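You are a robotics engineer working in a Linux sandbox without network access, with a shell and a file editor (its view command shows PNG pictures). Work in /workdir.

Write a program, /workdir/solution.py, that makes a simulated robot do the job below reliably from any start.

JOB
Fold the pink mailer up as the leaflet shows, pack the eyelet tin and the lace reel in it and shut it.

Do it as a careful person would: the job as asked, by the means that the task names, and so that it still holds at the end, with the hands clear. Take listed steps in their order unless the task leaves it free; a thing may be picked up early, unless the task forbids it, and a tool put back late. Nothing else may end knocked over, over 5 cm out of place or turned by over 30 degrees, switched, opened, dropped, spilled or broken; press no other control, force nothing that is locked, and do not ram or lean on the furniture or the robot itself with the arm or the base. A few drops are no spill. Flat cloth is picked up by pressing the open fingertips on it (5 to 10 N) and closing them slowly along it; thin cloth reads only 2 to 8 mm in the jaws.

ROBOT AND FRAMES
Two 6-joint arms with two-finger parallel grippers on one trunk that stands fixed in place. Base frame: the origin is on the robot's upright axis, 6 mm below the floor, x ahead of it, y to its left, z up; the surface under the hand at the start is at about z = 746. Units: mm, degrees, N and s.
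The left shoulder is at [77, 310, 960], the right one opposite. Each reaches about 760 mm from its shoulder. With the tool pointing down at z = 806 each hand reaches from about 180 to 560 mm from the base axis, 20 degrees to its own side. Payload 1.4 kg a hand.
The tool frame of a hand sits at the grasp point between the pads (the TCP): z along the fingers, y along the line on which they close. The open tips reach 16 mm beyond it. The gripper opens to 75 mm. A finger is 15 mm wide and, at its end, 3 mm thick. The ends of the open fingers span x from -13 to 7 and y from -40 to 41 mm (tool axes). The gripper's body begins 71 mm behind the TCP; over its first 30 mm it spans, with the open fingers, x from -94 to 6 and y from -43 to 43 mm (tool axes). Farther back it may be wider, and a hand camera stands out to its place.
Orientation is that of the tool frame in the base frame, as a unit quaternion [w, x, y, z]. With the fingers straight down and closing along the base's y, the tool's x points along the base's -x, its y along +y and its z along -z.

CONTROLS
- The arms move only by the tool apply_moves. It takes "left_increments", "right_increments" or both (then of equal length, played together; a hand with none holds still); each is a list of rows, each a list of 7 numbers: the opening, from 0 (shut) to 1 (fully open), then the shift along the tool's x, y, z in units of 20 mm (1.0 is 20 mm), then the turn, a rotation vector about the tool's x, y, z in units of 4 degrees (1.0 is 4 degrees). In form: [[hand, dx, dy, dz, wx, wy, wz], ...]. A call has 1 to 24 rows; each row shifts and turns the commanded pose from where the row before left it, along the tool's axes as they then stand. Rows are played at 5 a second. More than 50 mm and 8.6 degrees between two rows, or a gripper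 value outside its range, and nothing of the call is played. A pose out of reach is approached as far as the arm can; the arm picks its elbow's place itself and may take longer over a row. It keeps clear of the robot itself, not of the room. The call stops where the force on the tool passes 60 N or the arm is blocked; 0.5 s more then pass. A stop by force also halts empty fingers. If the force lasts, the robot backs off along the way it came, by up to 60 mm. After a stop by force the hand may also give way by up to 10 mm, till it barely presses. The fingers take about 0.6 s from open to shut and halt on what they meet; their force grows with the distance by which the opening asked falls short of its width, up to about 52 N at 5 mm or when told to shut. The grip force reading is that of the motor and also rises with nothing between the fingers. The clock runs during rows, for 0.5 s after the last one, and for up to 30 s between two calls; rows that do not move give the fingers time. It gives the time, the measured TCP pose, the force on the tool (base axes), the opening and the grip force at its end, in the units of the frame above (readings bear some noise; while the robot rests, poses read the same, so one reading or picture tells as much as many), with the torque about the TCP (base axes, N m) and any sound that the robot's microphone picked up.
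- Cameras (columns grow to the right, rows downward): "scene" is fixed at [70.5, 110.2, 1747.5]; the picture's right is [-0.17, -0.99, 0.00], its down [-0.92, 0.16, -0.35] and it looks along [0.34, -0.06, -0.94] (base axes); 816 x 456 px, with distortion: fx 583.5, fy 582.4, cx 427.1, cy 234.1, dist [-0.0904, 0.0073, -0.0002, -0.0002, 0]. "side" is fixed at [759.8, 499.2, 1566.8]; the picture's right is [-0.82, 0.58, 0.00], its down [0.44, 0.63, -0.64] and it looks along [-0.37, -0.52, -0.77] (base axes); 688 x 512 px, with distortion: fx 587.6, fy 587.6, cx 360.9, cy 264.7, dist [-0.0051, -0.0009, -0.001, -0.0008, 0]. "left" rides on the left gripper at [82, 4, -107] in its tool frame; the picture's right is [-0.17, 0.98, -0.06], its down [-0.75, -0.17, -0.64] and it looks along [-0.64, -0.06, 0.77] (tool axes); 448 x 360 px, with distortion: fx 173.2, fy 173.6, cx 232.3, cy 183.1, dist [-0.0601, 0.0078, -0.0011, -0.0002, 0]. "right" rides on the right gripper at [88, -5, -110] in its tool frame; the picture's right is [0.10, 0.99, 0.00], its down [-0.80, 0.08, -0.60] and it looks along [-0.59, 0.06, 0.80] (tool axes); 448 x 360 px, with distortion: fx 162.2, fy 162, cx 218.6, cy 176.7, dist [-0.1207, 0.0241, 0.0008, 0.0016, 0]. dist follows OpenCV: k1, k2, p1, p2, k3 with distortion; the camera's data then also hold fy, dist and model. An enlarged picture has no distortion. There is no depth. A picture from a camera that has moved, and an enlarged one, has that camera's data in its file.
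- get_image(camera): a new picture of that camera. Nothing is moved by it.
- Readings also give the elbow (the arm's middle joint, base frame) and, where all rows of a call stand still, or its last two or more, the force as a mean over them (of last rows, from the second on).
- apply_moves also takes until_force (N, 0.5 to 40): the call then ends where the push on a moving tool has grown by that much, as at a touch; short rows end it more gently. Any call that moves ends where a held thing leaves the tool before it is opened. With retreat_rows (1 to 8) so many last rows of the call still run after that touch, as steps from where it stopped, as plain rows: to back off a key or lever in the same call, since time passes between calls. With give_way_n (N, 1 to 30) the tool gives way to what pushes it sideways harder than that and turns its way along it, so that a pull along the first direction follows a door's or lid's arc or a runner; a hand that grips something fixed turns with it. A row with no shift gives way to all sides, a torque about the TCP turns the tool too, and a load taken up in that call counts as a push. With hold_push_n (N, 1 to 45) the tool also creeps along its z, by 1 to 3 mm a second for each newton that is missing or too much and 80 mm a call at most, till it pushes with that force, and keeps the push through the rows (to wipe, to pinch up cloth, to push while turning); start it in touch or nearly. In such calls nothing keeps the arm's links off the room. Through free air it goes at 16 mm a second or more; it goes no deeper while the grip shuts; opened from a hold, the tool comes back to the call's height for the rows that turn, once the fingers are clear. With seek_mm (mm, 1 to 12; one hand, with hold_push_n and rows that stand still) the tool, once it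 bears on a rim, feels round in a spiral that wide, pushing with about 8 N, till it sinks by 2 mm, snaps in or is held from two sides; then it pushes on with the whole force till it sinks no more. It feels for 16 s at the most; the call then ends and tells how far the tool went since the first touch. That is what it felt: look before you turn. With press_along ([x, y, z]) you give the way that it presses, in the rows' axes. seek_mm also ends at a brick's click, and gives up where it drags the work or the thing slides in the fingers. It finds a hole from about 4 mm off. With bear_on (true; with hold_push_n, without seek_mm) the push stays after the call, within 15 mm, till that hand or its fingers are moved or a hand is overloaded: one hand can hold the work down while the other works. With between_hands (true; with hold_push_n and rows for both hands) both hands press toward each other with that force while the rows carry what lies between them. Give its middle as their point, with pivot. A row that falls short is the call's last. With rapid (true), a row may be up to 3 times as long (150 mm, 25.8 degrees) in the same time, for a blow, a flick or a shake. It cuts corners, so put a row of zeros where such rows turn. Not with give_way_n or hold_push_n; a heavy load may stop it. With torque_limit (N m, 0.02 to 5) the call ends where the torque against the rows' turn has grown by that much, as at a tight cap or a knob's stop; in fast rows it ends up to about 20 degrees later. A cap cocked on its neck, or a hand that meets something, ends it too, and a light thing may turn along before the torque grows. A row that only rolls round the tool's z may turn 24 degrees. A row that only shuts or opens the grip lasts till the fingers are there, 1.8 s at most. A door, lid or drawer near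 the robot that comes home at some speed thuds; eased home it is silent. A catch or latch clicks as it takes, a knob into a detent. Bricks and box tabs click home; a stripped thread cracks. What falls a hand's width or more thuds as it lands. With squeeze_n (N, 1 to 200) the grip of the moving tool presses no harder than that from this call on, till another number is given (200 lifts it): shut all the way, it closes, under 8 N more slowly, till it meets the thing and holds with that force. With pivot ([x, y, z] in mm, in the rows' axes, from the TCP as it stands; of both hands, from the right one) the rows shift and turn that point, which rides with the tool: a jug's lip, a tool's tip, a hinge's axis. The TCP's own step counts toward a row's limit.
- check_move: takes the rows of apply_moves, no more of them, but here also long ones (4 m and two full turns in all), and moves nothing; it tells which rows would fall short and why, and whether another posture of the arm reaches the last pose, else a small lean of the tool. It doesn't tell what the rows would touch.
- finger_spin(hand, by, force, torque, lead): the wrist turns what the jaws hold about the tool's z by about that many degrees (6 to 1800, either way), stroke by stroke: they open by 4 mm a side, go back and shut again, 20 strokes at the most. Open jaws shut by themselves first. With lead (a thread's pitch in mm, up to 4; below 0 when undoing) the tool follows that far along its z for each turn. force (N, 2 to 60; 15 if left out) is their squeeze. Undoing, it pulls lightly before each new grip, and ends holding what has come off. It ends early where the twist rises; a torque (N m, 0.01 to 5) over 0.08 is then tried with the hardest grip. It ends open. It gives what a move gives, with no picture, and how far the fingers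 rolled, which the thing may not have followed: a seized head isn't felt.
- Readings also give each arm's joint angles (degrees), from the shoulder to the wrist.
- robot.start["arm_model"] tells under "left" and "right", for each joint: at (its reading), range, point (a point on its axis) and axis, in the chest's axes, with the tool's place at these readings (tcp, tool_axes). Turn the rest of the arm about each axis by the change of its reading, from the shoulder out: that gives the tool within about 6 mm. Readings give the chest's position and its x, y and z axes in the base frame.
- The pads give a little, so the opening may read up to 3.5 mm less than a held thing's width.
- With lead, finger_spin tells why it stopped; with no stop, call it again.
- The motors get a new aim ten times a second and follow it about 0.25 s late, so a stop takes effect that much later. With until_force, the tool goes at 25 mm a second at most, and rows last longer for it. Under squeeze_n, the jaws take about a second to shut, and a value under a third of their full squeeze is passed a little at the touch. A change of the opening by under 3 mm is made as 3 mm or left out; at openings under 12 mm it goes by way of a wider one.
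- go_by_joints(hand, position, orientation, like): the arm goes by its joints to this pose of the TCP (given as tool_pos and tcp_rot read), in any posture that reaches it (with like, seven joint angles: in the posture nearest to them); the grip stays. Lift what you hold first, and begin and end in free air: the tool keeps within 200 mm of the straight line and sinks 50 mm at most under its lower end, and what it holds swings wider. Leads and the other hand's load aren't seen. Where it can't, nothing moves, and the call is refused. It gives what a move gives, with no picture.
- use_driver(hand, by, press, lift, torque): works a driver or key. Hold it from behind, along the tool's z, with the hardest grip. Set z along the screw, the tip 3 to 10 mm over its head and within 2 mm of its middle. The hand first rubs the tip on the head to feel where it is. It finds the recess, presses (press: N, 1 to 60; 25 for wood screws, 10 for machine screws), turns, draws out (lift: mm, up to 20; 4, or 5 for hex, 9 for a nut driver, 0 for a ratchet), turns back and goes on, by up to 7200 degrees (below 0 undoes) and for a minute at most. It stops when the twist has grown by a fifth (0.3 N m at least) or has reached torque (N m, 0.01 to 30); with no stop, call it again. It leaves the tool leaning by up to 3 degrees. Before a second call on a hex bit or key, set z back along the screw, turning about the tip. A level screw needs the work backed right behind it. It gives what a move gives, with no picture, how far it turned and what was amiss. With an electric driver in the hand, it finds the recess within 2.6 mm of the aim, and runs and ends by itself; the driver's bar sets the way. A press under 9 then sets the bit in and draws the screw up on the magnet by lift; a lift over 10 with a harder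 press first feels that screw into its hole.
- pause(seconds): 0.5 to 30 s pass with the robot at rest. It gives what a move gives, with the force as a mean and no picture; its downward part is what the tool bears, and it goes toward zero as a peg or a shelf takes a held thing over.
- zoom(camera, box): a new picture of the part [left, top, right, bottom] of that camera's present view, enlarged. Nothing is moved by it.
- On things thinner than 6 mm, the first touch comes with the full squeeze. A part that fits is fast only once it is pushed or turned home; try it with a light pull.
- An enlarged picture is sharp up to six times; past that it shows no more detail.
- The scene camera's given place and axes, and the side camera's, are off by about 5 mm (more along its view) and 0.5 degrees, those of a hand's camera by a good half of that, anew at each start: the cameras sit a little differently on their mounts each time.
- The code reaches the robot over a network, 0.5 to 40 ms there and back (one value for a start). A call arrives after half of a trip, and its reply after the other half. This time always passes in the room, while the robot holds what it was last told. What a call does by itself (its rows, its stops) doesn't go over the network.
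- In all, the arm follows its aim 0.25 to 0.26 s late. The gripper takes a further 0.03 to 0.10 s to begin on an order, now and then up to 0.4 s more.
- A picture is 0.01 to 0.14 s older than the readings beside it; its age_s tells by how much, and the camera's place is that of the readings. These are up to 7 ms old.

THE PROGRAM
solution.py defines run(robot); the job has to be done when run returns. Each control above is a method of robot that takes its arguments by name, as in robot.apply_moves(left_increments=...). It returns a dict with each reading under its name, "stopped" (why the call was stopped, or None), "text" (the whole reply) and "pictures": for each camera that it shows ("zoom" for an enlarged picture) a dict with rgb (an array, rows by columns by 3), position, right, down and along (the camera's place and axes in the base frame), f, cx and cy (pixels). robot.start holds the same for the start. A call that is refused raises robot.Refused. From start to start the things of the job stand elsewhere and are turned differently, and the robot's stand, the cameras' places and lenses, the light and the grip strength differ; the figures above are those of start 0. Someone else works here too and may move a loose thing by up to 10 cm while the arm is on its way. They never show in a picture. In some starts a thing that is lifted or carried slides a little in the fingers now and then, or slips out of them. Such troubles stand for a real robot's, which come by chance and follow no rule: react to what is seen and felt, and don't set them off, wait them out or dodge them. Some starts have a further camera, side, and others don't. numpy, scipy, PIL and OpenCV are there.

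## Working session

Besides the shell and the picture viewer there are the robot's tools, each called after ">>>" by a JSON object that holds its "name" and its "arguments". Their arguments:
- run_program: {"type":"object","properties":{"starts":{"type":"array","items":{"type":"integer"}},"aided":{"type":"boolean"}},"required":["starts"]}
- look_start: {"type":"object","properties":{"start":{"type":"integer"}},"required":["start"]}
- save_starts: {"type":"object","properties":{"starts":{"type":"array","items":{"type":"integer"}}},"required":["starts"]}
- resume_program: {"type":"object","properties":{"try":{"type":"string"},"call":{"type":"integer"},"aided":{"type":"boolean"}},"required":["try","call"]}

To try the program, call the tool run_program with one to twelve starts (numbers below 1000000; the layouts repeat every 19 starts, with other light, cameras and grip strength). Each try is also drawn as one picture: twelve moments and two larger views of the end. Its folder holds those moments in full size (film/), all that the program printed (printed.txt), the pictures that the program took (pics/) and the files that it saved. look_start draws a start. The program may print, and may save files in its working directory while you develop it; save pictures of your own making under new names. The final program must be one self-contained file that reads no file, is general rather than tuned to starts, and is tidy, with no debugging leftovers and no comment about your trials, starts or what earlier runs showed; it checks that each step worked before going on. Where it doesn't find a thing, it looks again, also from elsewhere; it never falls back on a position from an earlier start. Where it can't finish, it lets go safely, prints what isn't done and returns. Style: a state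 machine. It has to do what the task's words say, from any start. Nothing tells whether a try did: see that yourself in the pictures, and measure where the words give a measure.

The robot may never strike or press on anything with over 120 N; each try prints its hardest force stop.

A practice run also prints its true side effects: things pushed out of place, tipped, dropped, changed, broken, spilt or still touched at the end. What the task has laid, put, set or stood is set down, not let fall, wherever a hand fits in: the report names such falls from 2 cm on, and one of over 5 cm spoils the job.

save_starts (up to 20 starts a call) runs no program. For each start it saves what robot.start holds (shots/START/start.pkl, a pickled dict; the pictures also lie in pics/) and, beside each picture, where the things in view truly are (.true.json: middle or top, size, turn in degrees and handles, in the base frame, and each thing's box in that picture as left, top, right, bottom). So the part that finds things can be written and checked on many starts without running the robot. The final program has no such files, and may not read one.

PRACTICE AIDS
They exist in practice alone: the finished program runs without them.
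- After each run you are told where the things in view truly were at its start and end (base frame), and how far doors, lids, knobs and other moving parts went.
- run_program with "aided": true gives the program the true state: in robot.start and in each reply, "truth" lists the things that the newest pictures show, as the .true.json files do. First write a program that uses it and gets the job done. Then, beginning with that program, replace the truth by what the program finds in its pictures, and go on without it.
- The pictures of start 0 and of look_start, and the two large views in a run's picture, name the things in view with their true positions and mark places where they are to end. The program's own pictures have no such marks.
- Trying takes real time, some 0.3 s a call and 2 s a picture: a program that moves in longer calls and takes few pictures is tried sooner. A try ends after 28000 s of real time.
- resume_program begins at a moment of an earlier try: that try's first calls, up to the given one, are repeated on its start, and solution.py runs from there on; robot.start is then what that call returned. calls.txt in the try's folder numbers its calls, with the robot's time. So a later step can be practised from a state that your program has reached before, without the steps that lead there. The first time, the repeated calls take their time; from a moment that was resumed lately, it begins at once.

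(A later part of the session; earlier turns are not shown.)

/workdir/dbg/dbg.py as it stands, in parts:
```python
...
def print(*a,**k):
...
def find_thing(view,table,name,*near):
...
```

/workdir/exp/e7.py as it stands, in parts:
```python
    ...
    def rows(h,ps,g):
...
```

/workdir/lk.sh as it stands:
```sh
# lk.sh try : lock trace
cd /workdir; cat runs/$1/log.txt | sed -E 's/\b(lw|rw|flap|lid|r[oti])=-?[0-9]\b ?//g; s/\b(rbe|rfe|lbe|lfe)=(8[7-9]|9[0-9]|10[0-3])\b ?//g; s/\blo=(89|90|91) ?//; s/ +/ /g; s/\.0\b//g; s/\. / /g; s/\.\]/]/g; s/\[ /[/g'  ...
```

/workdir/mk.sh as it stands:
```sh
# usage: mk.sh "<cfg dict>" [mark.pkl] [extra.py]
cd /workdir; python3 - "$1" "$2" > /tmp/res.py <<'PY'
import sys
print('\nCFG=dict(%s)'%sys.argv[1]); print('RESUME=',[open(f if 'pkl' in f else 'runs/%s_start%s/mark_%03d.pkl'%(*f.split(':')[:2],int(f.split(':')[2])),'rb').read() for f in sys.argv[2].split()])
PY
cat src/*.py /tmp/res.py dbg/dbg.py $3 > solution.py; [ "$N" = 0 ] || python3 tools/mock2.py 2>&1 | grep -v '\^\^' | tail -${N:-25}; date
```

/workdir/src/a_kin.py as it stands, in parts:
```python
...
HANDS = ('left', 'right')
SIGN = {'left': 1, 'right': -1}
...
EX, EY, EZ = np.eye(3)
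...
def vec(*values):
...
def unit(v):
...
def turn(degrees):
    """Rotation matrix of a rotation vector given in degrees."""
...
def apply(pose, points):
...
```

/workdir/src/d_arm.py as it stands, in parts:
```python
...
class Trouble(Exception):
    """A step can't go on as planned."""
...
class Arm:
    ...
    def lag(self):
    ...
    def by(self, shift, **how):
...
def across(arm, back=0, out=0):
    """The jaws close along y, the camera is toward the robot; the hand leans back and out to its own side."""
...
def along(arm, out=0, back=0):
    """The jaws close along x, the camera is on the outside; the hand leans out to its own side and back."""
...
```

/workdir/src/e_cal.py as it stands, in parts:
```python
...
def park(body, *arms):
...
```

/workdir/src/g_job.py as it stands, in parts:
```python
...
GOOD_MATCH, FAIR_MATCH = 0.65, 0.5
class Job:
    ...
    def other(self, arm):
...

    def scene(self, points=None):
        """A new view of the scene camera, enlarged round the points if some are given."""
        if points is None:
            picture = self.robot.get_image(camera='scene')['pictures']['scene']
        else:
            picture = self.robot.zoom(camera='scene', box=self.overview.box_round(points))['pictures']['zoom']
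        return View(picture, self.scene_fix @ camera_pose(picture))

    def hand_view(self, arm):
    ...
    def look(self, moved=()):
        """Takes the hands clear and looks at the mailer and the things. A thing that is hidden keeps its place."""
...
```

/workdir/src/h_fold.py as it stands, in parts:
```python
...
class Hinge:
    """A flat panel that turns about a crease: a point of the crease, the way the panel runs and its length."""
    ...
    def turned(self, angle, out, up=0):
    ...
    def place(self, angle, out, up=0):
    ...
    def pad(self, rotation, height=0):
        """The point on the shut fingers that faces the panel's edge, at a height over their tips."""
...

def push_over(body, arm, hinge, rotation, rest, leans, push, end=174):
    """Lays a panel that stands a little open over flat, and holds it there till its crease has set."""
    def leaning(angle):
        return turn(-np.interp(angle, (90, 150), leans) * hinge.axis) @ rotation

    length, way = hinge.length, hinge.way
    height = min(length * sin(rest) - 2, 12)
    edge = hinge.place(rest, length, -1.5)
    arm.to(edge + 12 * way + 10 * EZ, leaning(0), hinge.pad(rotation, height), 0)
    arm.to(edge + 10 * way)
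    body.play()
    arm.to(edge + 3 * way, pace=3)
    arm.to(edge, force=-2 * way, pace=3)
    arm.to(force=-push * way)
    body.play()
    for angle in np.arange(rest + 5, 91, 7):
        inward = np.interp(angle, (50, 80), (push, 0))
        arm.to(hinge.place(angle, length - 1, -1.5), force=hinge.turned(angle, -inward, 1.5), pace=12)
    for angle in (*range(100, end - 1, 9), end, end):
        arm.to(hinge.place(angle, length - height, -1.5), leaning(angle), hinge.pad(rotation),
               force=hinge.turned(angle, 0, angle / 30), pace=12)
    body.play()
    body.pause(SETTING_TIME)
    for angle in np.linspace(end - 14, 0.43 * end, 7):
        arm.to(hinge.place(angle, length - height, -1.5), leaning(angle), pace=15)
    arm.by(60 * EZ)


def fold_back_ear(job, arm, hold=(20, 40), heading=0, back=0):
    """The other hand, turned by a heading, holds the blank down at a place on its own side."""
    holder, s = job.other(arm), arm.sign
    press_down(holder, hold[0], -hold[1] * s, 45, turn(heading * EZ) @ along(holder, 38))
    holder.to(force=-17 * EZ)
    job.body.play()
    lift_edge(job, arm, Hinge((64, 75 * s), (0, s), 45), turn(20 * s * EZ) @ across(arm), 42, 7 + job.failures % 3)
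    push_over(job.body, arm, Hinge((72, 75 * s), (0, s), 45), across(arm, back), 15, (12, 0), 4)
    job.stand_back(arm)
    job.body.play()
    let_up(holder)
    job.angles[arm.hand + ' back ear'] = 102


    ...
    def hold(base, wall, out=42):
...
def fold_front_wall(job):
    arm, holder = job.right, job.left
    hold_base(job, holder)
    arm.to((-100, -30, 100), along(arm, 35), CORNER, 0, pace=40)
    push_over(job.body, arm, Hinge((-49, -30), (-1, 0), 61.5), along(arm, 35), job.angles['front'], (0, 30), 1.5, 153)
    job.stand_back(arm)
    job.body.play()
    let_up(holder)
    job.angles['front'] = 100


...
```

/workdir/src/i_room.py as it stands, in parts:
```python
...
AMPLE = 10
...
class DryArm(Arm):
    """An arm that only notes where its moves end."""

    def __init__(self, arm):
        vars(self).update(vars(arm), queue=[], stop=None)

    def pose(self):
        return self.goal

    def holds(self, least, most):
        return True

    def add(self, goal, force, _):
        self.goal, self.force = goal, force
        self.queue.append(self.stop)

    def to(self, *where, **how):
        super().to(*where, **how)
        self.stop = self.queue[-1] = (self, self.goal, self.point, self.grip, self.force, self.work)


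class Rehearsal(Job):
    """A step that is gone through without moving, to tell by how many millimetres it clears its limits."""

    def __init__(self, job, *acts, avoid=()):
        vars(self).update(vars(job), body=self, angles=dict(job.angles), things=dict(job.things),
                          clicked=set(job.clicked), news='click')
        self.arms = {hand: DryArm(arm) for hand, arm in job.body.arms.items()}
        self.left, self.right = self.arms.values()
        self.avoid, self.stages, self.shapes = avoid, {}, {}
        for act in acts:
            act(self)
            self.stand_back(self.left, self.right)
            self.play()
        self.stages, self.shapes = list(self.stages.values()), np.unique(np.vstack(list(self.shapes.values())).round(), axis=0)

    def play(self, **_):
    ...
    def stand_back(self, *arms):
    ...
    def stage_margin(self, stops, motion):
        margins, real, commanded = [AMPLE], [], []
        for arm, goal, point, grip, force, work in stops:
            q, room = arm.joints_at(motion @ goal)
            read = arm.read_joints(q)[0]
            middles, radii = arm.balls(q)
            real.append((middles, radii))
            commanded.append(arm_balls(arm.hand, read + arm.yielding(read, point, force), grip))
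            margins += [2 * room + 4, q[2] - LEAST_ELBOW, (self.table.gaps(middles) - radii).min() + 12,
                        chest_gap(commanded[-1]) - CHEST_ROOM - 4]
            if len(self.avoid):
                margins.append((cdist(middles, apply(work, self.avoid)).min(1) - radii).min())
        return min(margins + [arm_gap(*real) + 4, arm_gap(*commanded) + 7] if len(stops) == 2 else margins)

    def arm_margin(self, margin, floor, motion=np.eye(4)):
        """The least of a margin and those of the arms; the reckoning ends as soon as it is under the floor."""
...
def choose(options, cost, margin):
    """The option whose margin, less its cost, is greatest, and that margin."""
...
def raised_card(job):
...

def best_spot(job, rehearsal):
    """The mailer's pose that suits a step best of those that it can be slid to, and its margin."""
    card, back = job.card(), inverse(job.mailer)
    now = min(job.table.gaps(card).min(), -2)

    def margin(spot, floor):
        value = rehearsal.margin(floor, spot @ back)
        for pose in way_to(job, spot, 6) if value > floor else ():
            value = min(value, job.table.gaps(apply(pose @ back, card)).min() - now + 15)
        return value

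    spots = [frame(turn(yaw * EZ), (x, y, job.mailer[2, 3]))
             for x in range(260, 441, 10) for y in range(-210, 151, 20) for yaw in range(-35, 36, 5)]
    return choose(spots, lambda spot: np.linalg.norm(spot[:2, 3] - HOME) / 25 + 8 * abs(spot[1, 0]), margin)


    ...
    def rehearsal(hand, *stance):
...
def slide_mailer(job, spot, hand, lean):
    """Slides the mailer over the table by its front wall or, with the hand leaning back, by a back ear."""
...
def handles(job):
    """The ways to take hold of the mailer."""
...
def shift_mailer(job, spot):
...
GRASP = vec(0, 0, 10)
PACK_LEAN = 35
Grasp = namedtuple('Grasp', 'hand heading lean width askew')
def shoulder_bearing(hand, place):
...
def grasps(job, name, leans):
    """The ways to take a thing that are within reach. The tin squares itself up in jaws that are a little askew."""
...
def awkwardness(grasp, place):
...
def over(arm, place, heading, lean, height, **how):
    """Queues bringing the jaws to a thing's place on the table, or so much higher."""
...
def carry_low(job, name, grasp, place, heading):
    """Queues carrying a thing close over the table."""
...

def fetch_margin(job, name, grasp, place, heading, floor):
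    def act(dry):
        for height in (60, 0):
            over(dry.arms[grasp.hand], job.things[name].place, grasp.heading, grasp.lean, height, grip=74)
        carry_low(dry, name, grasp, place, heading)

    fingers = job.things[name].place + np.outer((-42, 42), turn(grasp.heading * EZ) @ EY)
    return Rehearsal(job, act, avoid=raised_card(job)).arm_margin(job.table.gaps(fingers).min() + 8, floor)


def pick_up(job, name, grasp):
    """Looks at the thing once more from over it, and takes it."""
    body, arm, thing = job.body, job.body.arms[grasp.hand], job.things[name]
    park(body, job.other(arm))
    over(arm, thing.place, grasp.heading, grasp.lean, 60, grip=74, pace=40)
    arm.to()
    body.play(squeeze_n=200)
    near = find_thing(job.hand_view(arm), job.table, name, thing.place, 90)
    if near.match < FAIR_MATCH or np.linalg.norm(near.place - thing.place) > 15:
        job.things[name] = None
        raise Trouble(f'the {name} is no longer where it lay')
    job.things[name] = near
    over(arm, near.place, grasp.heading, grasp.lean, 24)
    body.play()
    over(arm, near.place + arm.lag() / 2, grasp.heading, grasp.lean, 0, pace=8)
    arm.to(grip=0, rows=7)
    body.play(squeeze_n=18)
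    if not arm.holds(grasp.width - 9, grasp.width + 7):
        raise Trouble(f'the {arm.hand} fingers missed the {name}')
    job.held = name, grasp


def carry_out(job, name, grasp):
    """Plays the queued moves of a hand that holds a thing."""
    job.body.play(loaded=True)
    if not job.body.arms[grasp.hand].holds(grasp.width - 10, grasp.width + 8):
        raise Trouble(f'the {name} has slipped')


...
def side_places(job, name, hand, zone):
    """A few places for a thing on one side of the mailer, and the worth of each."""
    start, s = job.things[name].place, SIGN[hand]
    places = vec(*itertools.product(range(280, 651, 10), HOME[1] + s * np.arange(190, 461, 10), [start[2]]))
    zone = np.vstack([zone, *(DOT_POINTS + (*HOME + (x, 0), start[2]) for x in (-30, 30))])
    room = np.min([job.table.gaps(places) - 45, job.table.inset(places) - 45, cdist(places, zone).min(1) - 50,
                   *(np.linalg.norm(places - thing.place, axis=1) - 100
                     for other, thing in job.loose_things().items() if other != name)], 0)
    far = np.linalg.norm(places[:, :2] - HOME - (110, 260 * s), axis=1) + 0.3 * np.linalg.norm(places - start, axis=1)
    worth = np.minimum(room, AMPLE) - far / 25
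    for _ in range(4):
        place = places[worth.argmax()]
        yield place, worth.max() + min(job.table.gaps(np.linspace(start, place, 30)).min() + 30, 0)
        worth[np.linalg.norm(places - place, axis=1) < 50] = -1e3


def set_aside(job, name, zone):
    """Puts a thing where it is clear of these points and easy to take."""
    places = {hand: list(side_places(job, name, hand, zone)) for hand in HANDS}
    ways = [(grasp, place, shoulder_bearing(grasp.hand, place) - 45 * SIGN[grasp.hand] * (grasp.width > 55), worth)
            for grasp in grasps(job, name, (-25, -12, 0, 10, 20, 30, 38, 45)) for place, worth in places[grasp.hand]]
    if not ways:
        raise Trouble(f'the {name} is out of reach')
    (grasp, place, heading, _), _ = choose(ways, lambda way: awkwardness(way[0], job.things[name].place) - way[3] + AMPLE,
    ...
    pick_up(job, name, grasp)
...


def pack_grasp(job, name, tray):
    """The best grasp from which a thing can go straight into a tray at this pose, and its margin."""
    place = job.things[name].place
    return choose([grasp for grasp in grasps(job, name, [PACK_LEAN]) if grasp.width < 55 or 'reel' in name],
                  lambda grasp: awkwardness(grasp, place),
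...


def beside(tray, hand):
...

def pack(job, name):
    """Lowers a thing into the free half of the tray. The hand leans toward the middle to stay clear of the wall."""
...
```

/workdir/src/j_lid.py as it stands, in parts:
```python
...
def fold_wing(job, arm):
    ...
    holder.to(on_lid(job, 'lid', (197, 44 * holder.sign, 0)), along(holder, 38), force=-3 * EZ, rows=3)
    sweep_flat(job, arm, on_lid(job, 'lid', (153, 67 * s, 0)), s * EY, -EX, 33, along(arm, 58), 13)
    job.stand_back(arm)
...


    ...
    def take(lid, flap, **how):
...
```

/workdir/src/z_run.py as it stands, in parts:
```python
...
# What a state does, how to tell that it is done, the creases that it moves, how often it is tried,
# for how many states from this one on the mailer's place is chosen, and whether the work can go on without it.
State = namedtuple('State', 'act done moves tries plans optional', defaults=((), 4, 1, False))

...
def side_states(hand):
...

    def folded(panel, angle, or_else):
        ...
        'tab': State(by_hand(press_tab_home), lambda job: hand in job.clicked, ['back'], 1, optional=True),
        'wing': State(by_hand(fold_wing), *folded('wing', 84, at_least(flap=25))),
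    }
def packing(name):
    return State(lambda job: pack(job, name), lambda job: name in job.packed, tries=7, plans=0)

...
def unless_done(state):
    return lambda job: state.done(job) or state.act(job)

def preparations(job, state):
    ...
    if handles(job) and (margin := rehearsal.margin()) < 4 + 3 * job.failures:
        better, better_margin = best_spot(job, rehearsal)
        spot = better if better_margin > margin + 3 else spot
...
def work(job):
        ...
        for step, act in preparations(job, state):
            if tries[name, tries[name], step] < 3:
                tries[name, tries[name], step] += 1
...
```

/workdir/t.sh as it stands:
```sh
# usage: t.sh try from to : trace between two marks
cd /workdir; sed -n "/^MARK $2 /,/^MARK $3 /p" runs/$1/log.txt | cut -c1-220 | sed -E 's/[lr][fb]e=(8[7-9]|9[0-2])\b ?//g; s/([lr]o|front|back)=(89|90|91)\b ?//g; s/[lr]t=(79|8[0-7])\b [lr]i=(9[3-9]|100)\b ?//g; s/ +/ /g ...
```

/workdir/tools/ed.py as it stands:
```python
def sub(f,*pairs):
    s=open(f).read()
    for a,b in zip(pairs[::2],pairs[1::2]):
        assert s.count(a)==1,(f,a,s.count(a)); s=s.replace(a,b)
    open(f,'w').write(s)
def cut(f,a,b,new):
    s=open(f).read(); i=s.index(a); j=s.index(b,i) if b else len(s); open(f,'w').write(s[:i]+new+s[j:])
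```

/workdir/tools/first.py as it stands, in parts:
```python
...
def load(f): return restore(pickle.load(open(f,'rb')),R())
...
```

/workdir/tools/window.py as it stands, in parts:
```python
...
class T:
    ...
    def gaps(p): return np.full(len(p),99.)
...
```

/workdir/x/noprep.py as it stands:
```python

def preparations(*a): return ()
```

View /workdir/v/m.png

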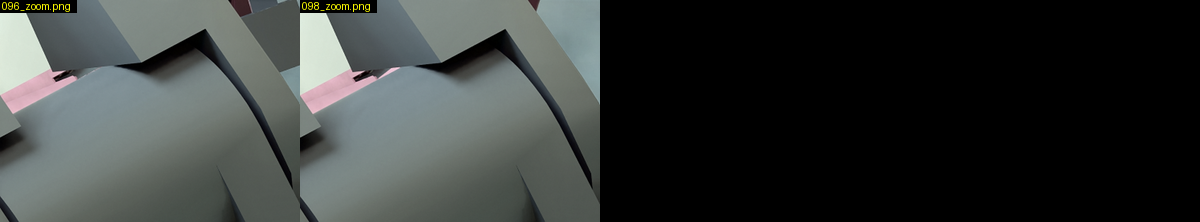

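```bash
cd /workdir && ls runs/100_start37/pics/*.png | tail -n 50 | xargs -n1 basename | tr '\n' ' '; echo; ls runs/100_start26/pics/1[3-8]*.png | xargs -n1 basename | tr '\n' ' '; ls runs/100_start37/film
```

```text
359_left.png 360_right.png 374_zoom.png 375_zoom.png 376_left.png 377_right.png 384_zoom.png 385_zoom.png 386_left.png 387_right.png 390_left.png 396_zoom.png 397_zoom.png 398_left.png 399_right.png 402_scene.png 404_zoom.png 405_zoom.png 406_left.png 407_right.png 410_left.png 415_zoom.png 416_zoom.png 417_left.png 418_right.png 421_left.png 430_zoom.png 431_zoom.png 432_left.png 433_right.png 436_left.png 444_zoom.png 445_zoom.png 446_left.png 447_right.png 451_left.png 459_zoom.png 460_zoom.png 461_left.png 462_right.png 465_left.png 474_zoom.png 475_zoom.png 476_left.png 477_right.png 480_left.png 488_zoom.png 489_zoom.png 490_left.png 491_right.png 
132_zoom.png 133_zoom.png 134_left.png 135_right.png 141_zoom.png 142_zoom.png 143_left.png 144_right.png 154_zoom.png 155_zoom.png 156_left.png 157_right.png 161_left.png 165_zoom.png 166_zoom.png 167_left.png 168_right.png 171_scene.png 172_zoom.png 173_zoom.png 174_zoom.png 175_zoom.png 176_zoom.png 177_zoom.png 179_left.png 181_zoom.png 182_zoom.png 183_left.png 184_right.png 186_scene.png 187_zoom.png 188_zoom.png 189_zoom.png 00_0s.png
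01_34s.png
02_55s.png
03_103s.png
04_155s.png
05_220s.png
06_287s.png
07_407s.png
08_581s.png
09_763s.png
10_807s.png
11_934s.png
```

```bash
cd /workdir && python3 tools/mont.py v/m.png 3 420 runs/100_start37/pics/{385_zoom,390_left,397_zoom}.png runs/100_start26/pics/{155_zoom,161_left,166_zoom}.png
```

```text
(no output)
```

View /workdir/v/m.png

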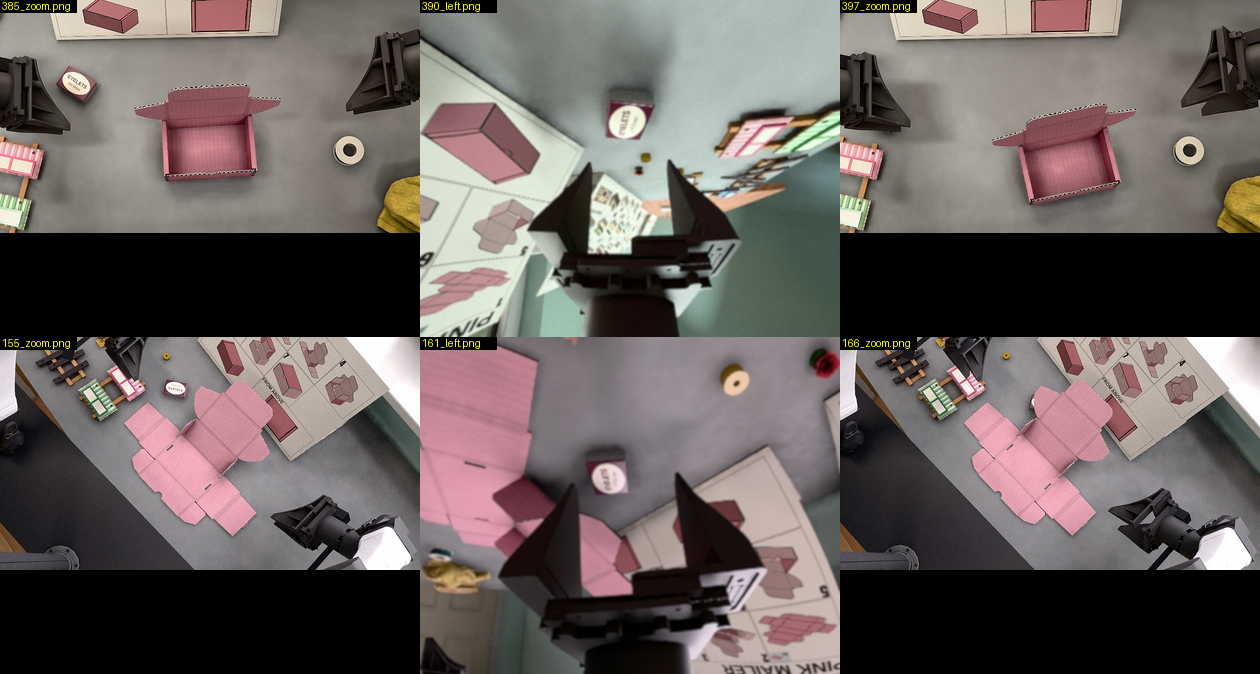

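```bash
cd /workdir && cat > tools/tr.py <<'E'
"""true angles at the looks of tries: tr.py run_glob key,key [after-state substring]"""
import sys,pickle,glob,re
for d in sorted(glob.glob('/workdir/runs/'+sys.argv[1])):
    marks=[(int(m[1]),m[2]) for m in re.finditer(r'MARK (\d+) (.*) t=',open(d+'/log.txt').read())]; out=[]
    for (a,name),(b,_) in zip(marks,marks[1:]):
        if not re.search(sys.argv[3],name): continue
        try: L=pickle.load(open(d+'/look_%03d.pkl'%b,'rb'))
        except OSError: continue
        T=L['T']; out.append('%d:'%a+','.join(('%.0f'%t['now'] if 'now' in t else '(%.0f %.0f)'%tuple(t['centre'][:2])) for k in sys.argv[2].split(',') for n,t in T.items() if n.endswith(k)))
    print(d.split('/')[-1],*out)
E
python3 tools/tr.py 100_start37 'tin,mailer' 'pack|look|tab'; python3 tools/tr.py '100_*' 'left outer wall,left wall top,left inner wall,front wall,left front ear,left back ear' 'raise the left'; python3 tools/tr.py '100_*' 'right outer wall,right wall top,right inner wall' 'raise the right' | tr '\n' ' '; grep TROUBLE runs/100_start26/log.txt | cut -c1-60
```

```text
100_start37 332:(524 195),(385 -40) 341:(472 260),(351 -73) 353:(472 260),(351 -73) 360:(501 234),(351 -73) 371:(499 236),(351 -73) 385:(500 237),(351 -73) 399:(499 236),(351 -73) 413:(499 236),(351 -73) 427:(497 236),(351 -73)
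100_start114 219:48,53,2,87,100,102
100_start20 276:49,54,1,87,100,91
100_start24 300:51,54,2,87,100,102
100_start25 293:51,54,2,86,100,91
100_start26 439:48,53,2,87,102,91
100_start31
100_start32 273:51,54,2,86,99,91
100_start33 272:51,54,1,87,101,91
100_start35 282:45,54,1,87,100,91
100_start36 299:49,54,1,87,98,91
100_start37 262:51,54,2,87,102,91
100_start47 272:50,53,2,87,101,102
100_start114 253:49,55,2 100_start20 310:48,54,2 100_start24 363:51,55,2 100_start25 337:51,55,2 100_start26 100_start31 100_start32 352:50,55,2 100_start33 306:51,56,2 100_start35 336:48,57,1 100_start36 361:51,57,2 100_start37 299:51,57,2 100_start47 325:51,56,2 TROUBLE 74.6 24.4 [('set_aside', 'pick_up(job, name, grasp)'
TROUBLE 74.6 73.8 [('set_aside', 'pick_up(job, name, grasp)'
TROUBLE 2.6 50.4 [('set_aside', 'pick_up(job, name, grasp)')
TROUBLE 14.8 2.6 [('lock_side_wall', 'roll_side_wall(job, ar
TROUBLE 62.7 4.7 [('lock_side_wall', 'roll_side_wall(job, ar
TROUBLE 61.6 5.2 [('lock_side_wall', 'roll_side_wall(job, ar
TROUBLE 38.5 3.1 [('lock_side_wall', 'roll_side_wall(job, ar
TROUBLE 63.2 3.4 [('lock_side_wall', 'roll_side_wall(job, ar
```

```bash
cd /workdir && python3 - <<'E'
exec(open('tools/ed.py').read())
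sub('src/h_fold.py','def push_over(body, arm,','def push_over(job, arm,',
'''    length, way = hinge.length, hinge.way
    height = min''','''    body, length, way = job.body, hinge.length, hinge.way
    height = min''',
'''        arm.to(hinge.place(angle, length - height, -1.5), leaning(angle), hinge.pad(rotation),
               force=hinge.turned(angle, 0, angle / 30), pace=12)
''','''        deeper = np.interp(angle, (end - 30, end), (5 + 2 * min(job.failures, 3), 0))
        arm.to(hinge.place(angle, length - height - deeper, -1.5), leaning(angle), hinge.pad(rotation),
               force=hinge.turned(angle, 0, np.interp(angle, (100, end - 30, end), (1.8, 2.8, end / 30))), pace=12)
''',
'push_over(job.body, arm, Hinge((72','push_over(job, arm, Hinge((72','push_over(job.body, arm, Hinge((-49','push_over(job, arm, Hinge((-49')
sub('src/j_lid.py','along(arm, 58), 13)','along(arm, 58), 19)')
sub('src/i_room.py','''    """An arm that only notes where its moves end."""

    def __init__(self, arm):
        vars(self).update(vars(arm), queue=[], stop=None)
''','''    """An arm that only notes where its moves end, or all their rows."""

    def __init__(self, arm, all_rows):
        vars(self).update(vars(arm), queue=[], stop=None, all_rows=all_rows)
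''',
'''        self.goal, self.force = goal, force
        self.queue.append(self.stop)

    def to(self, *where, **how):
        super().to(*where, **how)
        self.stop = self.queue[-1] = (self, self.goal, self.point, self.grip, self.force, self.work)
''','''        self.goal, self.force = goal, force
        self.queue.append(self.stop)
        if self.all_rows:
            self.note()

    def to(self, *where, **how):
        super().to(*where, **how)
        self.note()

    def note(self):
        self.stop = self.queue[-1] = (self, self.goal, self.point, self.grip, self.force, self.work)
''',
'DryArm(arm) for','DryArm(arm, len(avoid) > 0) for',
'.min(1) - radii).min())','.min(1) - radii).min() - 8)',
'def best_spot(job, rehearsal):','def best_spot(job, step_margin):',
'value = rehearsal.margin(floor, spot @ back)','value = step_margin(floor, spot @ back)')
cut('src/i_room.py','def fetch_margin','def carry_out','''def fetch_margin(job, name, grasp, place, heading, floor):
    def act(dry):
        arm = dry.arms[grasp.hand]
        for height in (60, 0):
            over(arm, job.things[name].place, grasp.heading, grasp.lean, height, grip=74, pace=40, swing=12)
        carry_low(dry, name, grasp, place, heading)

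    fingers = job.things[name].place + np.outer((-42, 42), turn(grasp.heading * EZ) @ EY)
    return Rehearsal(job, act, avoid=raised_card(job)).arm_margin(job.table.gaps(fingers).min() + 8, floor)


def pick_up(job, name, grasp):
    """Looks at the thing once more from over it, and takes it. If it is gone, the hand goes back the way it came."""
    body, arm, thing = job.body, job.body.arms[grasp.hand], job.things[name]
    park(body, job.other(arm))
    over(arm, thing.place, grasp.heading, grasp.lean, 60, grip=74, pace=40)
    arm.to()
    body.play(squeeze_n=200)
    near = find_thing(job.hand_view(arm), job.table, name, thing.place, 90)
    if near.match > FAIR_MATCH and np.linalg.norm(near.place - thing.place) < 15:
        job.things[name] = near
        over(arm, near.place, grasp.heading, grasp.lean, 24)
        body.play()
        over(arm, near.place + arm.lag() / 2, grasp.heading, grasp.lean, 0, pace=8)
        arm.to(grip=0, rows=7)
        body.play(squeeze_n=18)
        if arm.holds(grasp.width - 9, grasp.width + 7):
            job.held = name, grasp
            return
        arm.to(grip=74, rows=4)
    job.things[name] = None
    over(arm, thing.place, grasp.heading, grasp.lean, 60)
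    job.stand_back(arm)
    body.play()
    raise Trouble(f'the {name} is not where it lay')


''')
cut('src/i_room.py','def set_aside','    pick_up(job, name, grasp)\n    carry_low(job, name, grasp, place','''def make_way(job, place):
    """Slides the mailer away from a place that it bars. Tells whether that was of any use."""
    def clearance(motion):
        return (cdist(apply(motion, card)[:, :2], lane[:, :2]).min() - 60) / 4

    def margin(floor, motion):
        value = clearance(motion)
        return value if value <= floor else min(value, max(hold.margin(floor, motion) for hold in holds))

    card, shoulder = job.card(), vec(60, np.copysign(300, place[1] - job.mailer[1, 3]), place[2])
    lane = place + np.outer((0, 50), unit(shoulder - place))
    holds = [Rehearsal(job, lambda dry: slide_mailer(dry, dry.mailer, *handle)) for handle in handles(job)]
    if not holds or clearance(np.eye(4)) > AMPLE - 4:
        return False
    spot, value = best_spot(job, margin)
    if of_use := value > clearance(np.eye(4)) + 4:
        shift_mailer(job, spot)
    return of_use


def set_aside(job, name, zone):
    """Puts a thing where it is clear of these points and easy to take."""
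    start, places = job.things[name].place, {hand: list(side_places(job, name, hand, zone)) for hand in HANDS}
    ways = [(grasp, place, shoulder_bearing(grasp.hand, place) - 45 * SIGN[grasp.hand] * (grasp.width > 55), worth)
            for grasp in grasps(job, name, (-25, -12, 0, 10, 20, 30, 38, 45)) for place, worth in places[grasp.hand]]
    if not ways:
        raise Trouble(f'the {name} is out of reach')
    (grasp, place, heading, _), margin = choose(ways, lambda way: awkwardness(way[0], start) - way[3] + AMPLE,
                                                lambda way, floor: fetch_margin(job, name, *way[:3], floor))
    if margin < -3 and make_way(job, start):
        return
''')
cut('src/i_room.py','def pack(job',None,'''def put_in_tray(job, name, grasp, y):
    """Lowers the held thing into the tray. The hand leans toward the middle to stay clear of the wall."""
    arm = job.body.arms[grasp.hand]
    arm.work = job.mailer
    arm.to((-5, 140 * arm.sign, 92), across(arm, PACK_LEAN), GRASP)
    arm.to((0, y, 90), across(arm, PACK_LEAN, -8 * np.sign(y) * arm.sign))
    arm.to((2, y, 45), pace=15)
    carry_out(job, name, grasp)
    arm.to(vec(2, y, 19) + arm.lag() / 2, pace=7)
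    carry_out(job, name, grasp)
    job.held = None
    arm.to(grip=arm.width + 7, rows=4)
    arm.by(25 * EZ, pace=8)
    arm.to((-5, y, 95))
    arm.to((-5, 200 * arm.sign, 105), across(arm, PACK_LEAN))


def reach_into_tray(job):
    for arm in (job.left, job.right):
        put_in_tray(job, None, Grasp(arm.hand, 0, PACK_LEAN, 45, 0), 30 * arm.sign)
        over(arm, *beside(job.mailer, arm.hand), PACK_LEAN, 30)
        job.stand_back(arm)
        job.body.play()


def pack(job, name):
    """Puts a thing in the free half of the tray, or first where it can be taken for that."""
    if not job.things[name]:
        raise Trouble(f'the {name} is not in sight')
    grasp, margin = pack_grasp(job, name, job.mailer)
    if grasp is None or margin < -3 and name not in job.moved_aside:
        set_aside(job, name, job.card())
        return
    arm = job.body.arms[grasp.hand]
    pick_up(job, name, grasp)
    carry_low(job, name, grasp, *beside(job.mailer, grasp.hand))
    carry_out(job, name, grasp)
    y = (-np.sign(sum(job.packed.values())) or arm.sign) * (51 - arm.width / 2)
    put_in_tray(job, name, grasp, y)
    job.packed[name] = y
''')
sub('src/z_run.py','''# for how many states from this one on the mailer's place is chosen, and whether the work can go on without it.
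State = namedtuple('State', 'act done moves tries plans optional', defaults=((), 4, 1, False))''',
'''# for how many states from this one on the mailer's place is chosen, whether the work can go on without it,
# and what is rehearsed in place of its act.
State = namedtuple('State', 'act done moves tries plans optional stand_in', defaults=((), 4, 1, False, None))''',
'tries=7, plans=0)','tries=7, stand_in=reach_into_tray)',
'state.done(job) or state.act(job)','state.done(job) or (state.stand_in or state.act)(job)',
'best_spot(job, rehearsal)','best_spot(job, rehearsal.margin)',
"folded('wing', 84,","folded('wing', 80,",
'step] < 3:','step] < 4:')
E
grep -n "moved_aside" src/*.py; grep -n "def park" -A12 src/e_cal.py
```

```text
src/g_job.py:22:        self.packed, self.moved_aside, self.clicked = {}, set(), set()
src/i_room.py:381:    job.moved_aside.add(name)
src/i_room.py:426:    if grasp is None or margin < -3 and name not in job.moved_aside:
43:def park(body, *arms):
44-    for arm in arms:
45-        arm.work = np.eye(4)
46-        arm.to((230, 430 * arm.sign, 930), DOWN, TIP, pace=40, swing=8)
47-    body.play()
48-
49-
50-def sighting_poses(arm, blank):
51-    """The sighting poses that this arm can take, each brought toward the middle of its reach as far as needed."""
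52-    for posture, first, second, (x, y, z) in SIGHTINGS:
53-        rotation, place = posture(arm, first, second), apply(blank, (x, y * arm.sign, z))
54-        for share in np.arange(0, 1, 0.1):
55-            tip = place + share * (vec(370, 130 * arm.sign, place[2]) - place)
```

```bash
cd /workdir && python3 - <<'E'
exec(open('tools/ed.py').read())
sub('src/i_room.py','''    if margin < -3 and make_way(job, start):
        return
''','''    if margin < -3 and make_way(job, start):
        job.look()
        return set_aside(job, name, zone)
''','''    job.things[name] = None
    over(''','''    job.things[name] = None
    job.moved_aside.discard(name)
    over(''',
'zone = np.vstack([zone, *(DOT','zone = np.vstack([zone, job.card(), *(DOT',
'''    if not job.things[name]:
        raise Trouble(f'the {name} is not in sight')
''','',
'start, places = job.things[name].place, {','start, places = job.place_of(name), {',
'''    place = job.things[name].place
    return choose(''','''    place = job.place_of(name)
    return choose(''')
sub('src/g_job.py','''    def scene(self''','''    def place_of(self, name):
        if not self.things[name]:
            raise Trouble(f'the {name} is not in sight')
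        return self.things[name].place

    def scene(self''')
E
N=0 sh mk.sh "once=['pack','aside']" ""; for m in 37/mark_341 37/mark_371 26/mark_232 26/mark_172 25/mark_368; do echo == $m; python3 tools/mock2.py runs/100_start$m.pkl; done;  python3 tools/mock2.py runs/093_start7/mark_440.pkl
```

```text
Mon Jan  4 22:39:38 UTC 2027
== 37/mark_341
pack the eyelet tin
  choose pack_grasp left h36 l35 w44 a20 m=10 0s
  warn look:2407 look:980 {'l left front ear': 2, 'l right inner': -1}
end
mock time 22
== 37/mark_371
  choose best_spot (390,-30,0) m=10 0s
shift the mailer
  choose shift_mailer ('left', None) m=10 0s
  warn shift_mailer:1784 slide_mailer:1761 hold_front_wall:1329 pinch:1100 {'l front': 1}
pack the eyelet tin
  choose pack_grasp left h-9 l35 w46 a0 m=10 0s
  warn look:2407 look:980 {'l left front ear': 1, 'l right inner': -1}
end
mock time 37
== 26/mark_232
  choose best_spot (390,-30,0) m=10 0s
move the eyelet tin aside
  choose set_aside left h-57 l30 w39 a0 to [530. 170.] 6 m=-31 2s
  choose best_spot (300,-130,0) m=10 1s
  choose shift_mailer ('left', 0) m=10 0s
  choose set_aside left h-57 l30 w39 a0 to [530. 170.] 6 m=10 0s
end
mock time 28
== 26/mark_172
  choose best_spot (320,-30,20) m=10 1s
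move the eyelet tin aside
  choose set_aside left h-57 l20 w38 a0 to [550. 170.] 6 m=-28 2s
  choose best_spot (290,-130,0) m=10 1s
  choose shift_mailer ('left', 0) m=10 0s
  choose set_aside left h-57 l30 w38 a0 to [550. 170.] 6 m=10 0s
end
mock time 28
== 25/mark_368
pack the eyelet tin
  choose pack_grasp right h-15 l35 w42 a0 m=-9 0s
  warn pack:2001 carry_out:1874 {'r clutter': -9}
  warn pack:2003 put_in_tray:1974 carry_out:1874 {'r right inner': -1}
  warn look:2407 look:980 {'r lid': 2, 'r right front ear': 2, 'r right top': 0}
end
mock time 23
press the left tab home
press the left tab again
press the left tab again
pack the lace reel
  choose pack_grasp right h-107 l35 w48 a0 m=-16 0s
  choose set_aside right h-7 l-12 w48 a0 to [ 450. -300.] 5 m=10 4s
end
mock time 61
```

```bash
cd /workdir && N=0 sh mk.sh "trace=['lock'],once=['lock'],cams=('own','other','side'),zoom=(70,(0,60,40)),fine=dict(roll_side_wall=4)" "100:26:465" x/noprep.py; cat lt.sh; for k in 114 20 35; do echo == $k; sed -n '/shut the lid/,/MARK.*\(press\|end\)/p' runs/100_start$k/log.txt | grep -E '^(lead|shut_lid)|TEXT' | sed -E 's/^lead l [^|]*\| //; s/\b(front|back|lfe|lbe|lo|lt|li|rfe|rbe|ro|rt|ri|lw|rw)=[0-9]+ ?//g; s/ +/ /g; s/== [0-9]+//; s/\. / /g' | cut -c1-100; done
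```

```text
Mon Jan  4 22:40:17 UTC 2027
cd /workdir; sh t.sh $1 $2 9999 | sed -E 's/[lr]w=(9[3-9]) ?//g; s/[lr][ti]=[0-9]+ ?//g; s/l -11,7[0-9],61 off ([-0-9,]+) F [-0-9.,]+ w5[0-9] \| r/[\1] r/' | grep -v thing | cut -c1-170 | head -${3:-40}
== 114
r -7,12,164 off 4,-4,-4 F 0.5,0.0,-3.3 w40 |  [ 2 -1 0.] -0 lid=10 flap=70 
r -28,12,143 off 7,-4,-0 F 0.9,0.0,-2.9 w49 |  [ 2 -1 0.] -0 lid=20 flap=81 
r -38,12,123 off 4,-5,0 F 0.9,0.0,-2.8 w57 |  [ 2 -1 0.] -0 lid=29 flap=87 
r -31,12,114 off -4,-3,1 F 0.7,0.0,-2.8 w60 |  [ 2 -1 0.] -0 lid=31 flap=95 
r -26,12,110 off -2,-3,-0 F 0.9,0.0,-2.9 w59 |  [ 2 -1 0.] -0 lid=30 flap=106 
r -19,12,106 off -4,-3,1 F 1.1,0.0,-2.9 w54 |  [ 2 -1 0.] -0 lid=30 flap=115 
 TEXT 401 ['stopped in row 4 (right hand): the held thing left the tool; the commanded pose is now t
r -27,12,96 off 2,-3,3 F 2.2,0.0,-3.7 w46 |  [ 2 -1 0.] -0 lid=40 flap=116 
r -31,12,87 off 2,-2,3 F 2.4,0.0,-3.7 w46 |  [ 4 -1 0.] 1 lid=50 flap=113 
r -33,12,79 off 4,-2,2 F 2.7,0.0,-3.6 w46 |  [9 0 0.] 3 lid=58 flap=110 
r -34,12,70 off 4,-2,-3 F 2.8,0.0,-3.5 w46 |  [9 0 0.] 3 lid=66 flap=112 
r -35,12,62 off 4,-2,-3 F 3.0,0.0,-3.0 w46 |  [9 0 0.] 3 lid=72 flap=112 
shut_lid l -11,74,61 off 1,3,-2 F 0.0,0.0,-12.0 w54 | r 3,12,63 off 1,-8,-5 F 0.0,0.0,-10.5 w74 |  [
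shut_lid l -11,104,86 off -0,1,-4 F 0.0,0.0,0.0 w54 |  [ 6 -2 0.] 1 lid=92 flap=88 
== 20
r -7,12,164 off 3,-4,-3 F 0.5,0.0,-3.3 w40 |  [1 1 0.] 0 lid=10 flap=68 
r -28,12,143 off 8,-4,1 F 1.1,0.0,-2.9 w49 |  [1 1 0.] 0 lid=18 flap=81 
r -38,12,123 off 3,-4,1 F 1.1,0.0,-2.8 w57 |  [1 1 0.] 0 lid=28 flap=89 
r -33,12,116 off -2,-4,-1 F 1.0,0.0,-2.9 w60 |  [1 1 0.] 0 lid=29 flap=98 
r -26,12,110 off -2,-4,-0 F 1.3,0.0,-2.8 w60 |  [1 1 0.] 0 lid=29 flap=107 
r -21,12,107 off -2,-4,1 F 1.5,0.0,-2.7 w57 |  [1 1 0.] 0 lid=27 flap=114 
r -19,12,106 off -4,-4,1 F 1.6,0.0,-2.8 w54 |  [1 1 0.] 0 lid=27 flap=116 
r -27,12,96 off 2,-5,4 F 2.2,0.0,-3.7 w48 |  [1 1 0.] 0 lid=35 flap=116 
r -31,12,87 off 1,-5,4 F 2.3,0.0,-3.8 w48 |  [1 1 0.] 0 lid=41 flap=116 
r -33,12,79 off 1,-4,4 F 2.4,0.0,-3.8 w48 |  [1 1 0.] 0 lid=47 flap=116 
r -34,12,70 off -0,-4,4 F 2.7,0.0,-3.9 w47 |  [1 1 0.] 0 lid=54 flap=116 
r -35,12,62 off 0,-5,3 F 3.1,0.0,-3.8 w47 |  [1 1 0.] 0 lid=61 flap=116 
shut_lid l -11,74,61 off -2,-1,-2 F 0.0,0.0,-12.0 w54 | r 3,12,63 off 4,-5,0 F 0.0,0.0,-10.5 w74 |  
shut_lid l -11,104,86 off 1,0,-1 F 0.0,0.0,0.0 w54 |  [1 1 0.] 0 lid=81 flap=98 
== 35
r -8,12,163 off 4,-1,-7 F 0.5,-0.0,-3.3 w39 |  [-1 -2 0.] 1 lid=10 flap=74 
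r -28,12,142 off 8,-1,-3 F 1.0,-0.0,-2.7 w48 |  [-1 -2 0.] 1 lid=20 flap=85 
r -38,12,123 off 2,-2,-3 F 1.0,-0.0,-2.4 w56 |  [-1 -2 0.] 1 lid=32 flap=90 
r -31,12,114 off -5,-2,-3 F 1.0,-0.0,-2.2 w60 |  [-1 -2 0.] 1 lid=36 flap=96 
r -26,12,110 off -5,-2,-3 F 1.5,-0.0,-2.0 w60 |  [-1 -2 0.] 1 lid=36 flap=106 
r -21,12,107 off -4,-2,-2 F 2.0,-0.0,-1.8 w57 |  [-1 -2 0.] 1 lid=35 flap=115 
r -19,12,106 off -6,-2,-1 F 2.4,-0.0,-1.7 w54 |  [-1 -2 0.] 1 lid=36 flap=116 
r -19,12,106 off -5,-2,-0 F 2.9,-0.0,-1.6 w54 |  [-1 -2 0.] 1 lid=36 flap=116 
r -19,12,106 off -5,-2,-0 F 3.3,-0.0,-1.6 w54 |  [-1 -2 0.] 1 lid=36 flap=116 
r -19,12,106 off -4,-3,-0 F 3.7,-0.0,-1.6 w54 |  [-1 -2 0.] 1 lid=36 flap=116 
r -19,12,106 off -4,-3,0 F 4.1,-0.0,-1.5 w54 |  [-1 -2 0.] 1 lid=36 flap=116 
 TEXT 486 ['stopped in row 4 (right hand): the held thing left the tool; the commanded pose is now t
r -27,12,96 off -2,-4,1 F 2.2,-0.0,-3.7 w46 |  [ 0 -2 0.] 1 lid=43 flap=116 
r -32,12,83 off -0,-4,0 F 2.9,-0.0,-3.4 w46 |  [ 0 -2 0.] 1 lid=54 flap=116 
r -34,12,70 off 9,-7,-1 F 3.4,-0.0,-2.9 w46 |  [11 -3 0.] 4 lid=64 flap=116 
r -35,12,62 off 9,-8,-2 F 3.0,-0.0,-2.5 w46 |  [11 -3 0.] 4 lid=70 flap=116 
shut_lid l -11,74,61 off 1,2,-5 F 0.0,0.0,-12.0 w54 | r 3,12,62 off 13,-10,-6 F 0.0,0.0,-10.5 w74 | 
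shut_lid l -11,104,86 off -2,2,-6 F 0.0,0.0,0.0 w54 |  [11 -3 0.] 4 lid=92 flap=88 
```

>>> {"name": "resume_program", "arguments": {"try": "100_start26", "call": 465, "aided": true}}

```text
start 26: the program ran to its end; ended at 947 s after 76 calls; force stops 0; side effects: none; picture: runs/102_start26/film.png
truly, at the start (base frame, mm): pink mailer middle [268.0, -76.0, 735.0], turned -128.0 degrees; eyelet tin middle [466.0, 153.0, 742.0], turned 123.0 degrees; pink mailer inside top [271.0, -79.0, 736.0], turned -128.0 degrees; lace reel middle [230.0, -335.0, 742.0], turned -101.0 degrees; pink mailer left front ear middle [266.0, 48.0, 735.0], turned to -0.0 degrees (shut 90.0, open 0.0); pink mailer left outer wall middle [335.0, 9.0, 735.0], turned to -0.0 degrees (shut 90.0, open 0.0); pink mailer left wall top middle [356.0, 36.0, 735.0], turned to -0.0 degrees (shut 90.0, open 0.0); pink mailer front wall middle [206.0, -27.0, 735.0], turned to 0.0 degrees (shut 90.0, open 0.0); pink mailer left inner wall middle [377.0, 62.0, 735.0], turned to -0.0 degrees (shut 90.0, open 0.0); pink mailer right lid wing middle [336.0, -244.0, 735.0], turned to 0.0 degrees (shut 90.0, open 0.0); pink mailer right back ear middle [269.0, -200.0, 735.0], turned to 0.0 degrees (shut 90.0, open 0.0); pink mailer left back ear middle [389.0, -49.0, 735.0], turned to 0.0 degrees (shut 90.0, open 0.0); pink mailer back wall middle [330.0, -126.0, 735.0], turned to -0.0 degrees (shut 90.0, open 0.0); pink mailer right wall top middle [179.0, -189.0, 735.0], turned to -0.0 degrees (shut 90.0, open 0.0); pink mailer lid middle [391.0, -174.0, 735.0], turned to -0.0 degrees (shut 90.0, open 0.0); pink mailer right outer wall middle [200.0, -162.0, 735.0],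 turned to -0.0 degrees (shut 90.0, open 0.0)
truly, at the end (base frame, mm): pink mailer middle [384.0, -35.0, 735.0], turned -98.0 degrees; eyelet tin middle [523.0, 170.0, 742.0], turned 163.0 degrees; pink mailer inside top [388.0, -36.0, 736.0], turned -98.0 degrees; lace reel middle [230.0, -335.0, 742.0], turned -101.0 degrees; book page middle [387.0, 262.0, 747.0], turned -98.0 degrees; pink mailer right inner wall middle [359.0, -209.0, 737.0], turned to 1.2 degrees (shut 90.0, open 0.0); pink mailer right lid wing middle [491.0, -141.0, 816.0], turned to -1.1 degrees (shut 90.0, open 0.0); pink mailer left wall top middle [401.0, 82.0, 785.0], turned to 22.3 degrees (shut 90.0, open 0.0); board rest middle [340.0, 269.0, 738.0], turned -98.0 degrees; pink mailer right wall top middle [364.0, -176.0, 735.0], turned to 1.1 degrees (shut 90.0, open 0.0); thumb nut middle [516.0, 239.0, 739.0], turned 58.0 degrees; pink mailer left inner wall middle [398.0, 57.0, 803.0], turned to 78.3 degrees (shut 90.0, open 0.0); pink mailer right back ear middle [426.0, -120.0, 770.0], turned to 82.3 degrees (shut 90.0, open 0.0); book page middle [294.0, 276.0, 747.0], turned -98.0 degrees; pink mailer right outer wall middle [369.0, -143.0, 735.0], turned to 0.4 degrees (shut 90.0, open 0.0); thumb nut middle [437.0, 349.0, 739.0], turned 22.0 degrees
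truly, parts that move: pink mailer left front ear turns from 90 (shut) to 0 (open) degrees: -0 at the start, -25.7 to 172 on the way, 87.1 at the end; pink mailer left outer wall turns from 90 (shut) to 0 (open) degrees: -0 at the start, -0 to 91 on the way, 50.8 at the end; pink mailer left wall top turns from 90 (shut) to 0 (open) degrees: -0 at the start, -6.6 to 94.9 on the way, 22.3 at the end; pink mailer front wall turns from 90 (shut) to 0 (open) degrees: 0 at the start, 0 to 145.7 on the way, 85.5 at the end; pink mailer left inner wall turns from 90 (shut) to 0 (open) degrees: -0 at the start, -0 to 136 on the way, 78.3 at the end; pink mailer right lid wing turns from 90 (shut) to 0 (open) degrees: 0 at the start, -2.7 to 0 on the way, -1.1 at the end; pink mailer right back ear turns from 90 (shut) to 0 (open) degrees: 0 at the start, 0 to 172 on the way, 82.3 at the end; pink mailer left back ear turns from 90 (shut) to 0 (open) degrees: 0 at the start, 0 to 172 on the way, 89.4 at the end
```

```bash
cd /workdir && sh lk.sh 102_start26
```

```text
MARK 465 lock the left inner wall t=901
take_bac r 65,-71,46 off 2,-1,1 F 0,0,0 w30 | == 469 [0 -2 0] 0 front=83 back=38 flap=40 
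pinch r 65,-75,46 off 2,-4,-1 F 0,0,0 w3 | == 473 [0 -3 1] 0 1 front=83 back=38 flap=40 
swing_ba r 21,-75,40 off -0,-2,0 F -0.8,-0,-0.6 w3 | == 477 [-6 -3 0] 1 front=83 back=91 flap=40 
hold_bac r 22,-83,40 off 1,-2,0 F -0.8,-0,-0.6 w3 | == 481 [-6 -3 0] 1 1 front=83 back=92 flap=40 rbe=75
 see 484 (388,-31,-4) back=89 TRUE rbe=75 POSE [-0 -3 0] -0 tilt 1
 fine l [-3 162 152] w74 r [26 -85 40] w3 == 486 [-0 -3 0] -0 1 front=83 back=92 lt=53 rbe=75
 fine l [-10 133 112] w74 r [26 -85 40] w3 == 488 [-0 -2 0] -0 1 front=83 back=92 lt=53 rbe=75
 fine l [-11 84 98] w74 r [26 -85 40] w3 == 490 [-0 -3 1] -0 1 back=92 lo=62 lt=62 li=2 rbe=75
 fine l [1 40 81] w61 r [29 -91 40] w3 == 492 [9 -8 1] -4 1 back=91 lo=72 lt=82 li=5 rbe=73
roll_sid l -12,26,62 off 13,9,5 F -0,-1.5,-2 w61 | == 496 [10 -10 2] -4 1 back=91 lfe=104 lo=72 lt=95 li=9 rbe=73
 fine l [8 47 58] w57 r [29 -97 39] w3 == 498 [15 -13 1] -7 1 back=91 lfe=105 lo=72 lt=91 li=14 rbe=71
 fine l [19 42 55] w42 r [30 -101 39] w3 == 500 [23 -15 0] -11 front=86 lfe=123 lo=80 lt=72 li=38 rbe=68
roll_sid l -12,56,19 off 34,-16,38 F 0,0,-0.6 w36 | == 504 [25 -15 2] -12 2 front=86 lfe=120 lo=83 lt=35 li=82 rbe=68
 fine l [24 50 52] w35 r [32 -106 39] w3 == 506 [27 -19 1] -13 1 front=86 lfe=117 lo=83 lt=30 li=88 rbe=68
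 fine l [28 50 50] w31 r [32 -106 39] w3 == 508 [29 -19 0] -14 front=86 lfe=114 lo=87 lt=-4 li=121 rbe=66 
roll_sid l -12,74,10 off 40,-23,41 F 0,0,1 w29 | == 512 [29 -19 0] -14 front=87 lfe=114 lo=88 lt=-5 li=123 rbe=66
 fine l [28 50 50] w28 r [32 -106 39] w3 == 514 [29 -20 0] -15 front=87 lfe=111 lo=88 lt=-4 li=124 rbe=66
 fine l [29 51 50] w26 r [32 -106 39] w3 == 516 [29 -20 0] -15 front=88 lfe=108 lo=88 lt=-5 li=126 rbe=66
roll_sid l -12,74,10 off 40,-22,41 F 0,0,1 w23 | == 520 [29 -20 0] -15 front=88 lfe=106 lt=-7 li=130 rbe=66
 fine l [28 54 44] w16 r [32 -107 39] w3 == 522 [31 -20 0] -15 front=87 lt=22 li=136 rbe=65
 fine l [27 55 44] w15 r [32 -106 39] w3 == 524 [30 -19 0] -15 front=87 lt=26 li=134 rbe=65
roll_sid l -12,74,10 off 36,-17,34 F 0,0,1 w14 | == 528 [29 -19 0] -14 front=87 lt=29 li=134 rbe=66
lock the left inner wall: the left walls do not close
TROUBLE 13.8 2.6 [('lock_side_wall', 'roll_side_wall(job, arm)'), ('roll_side_wall', "raise Trouble(f'the {arm.hand} walls do not close')")]
let_go l 3,91,159 off -2,1,-0 F 0,0,0 w74 | == 532 [10 -7 2] -4 1 front=86 back=90 flap=37 li=78 rbe=73
let_go r -3,-123,137 off 2,-1,2 F 0,0,0 w29 | == 536 [5 -9 0] -4 lo=51 lt=22 li=78 rbe=82
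 see 541 (393,-39,-8) back=43 lo=48 lt=35 li=69
 thing 541 reel 0.92 [241 -339] -2
 thing 541 tin 0.80 [531 168] 164
MARK 541 end t=947
```

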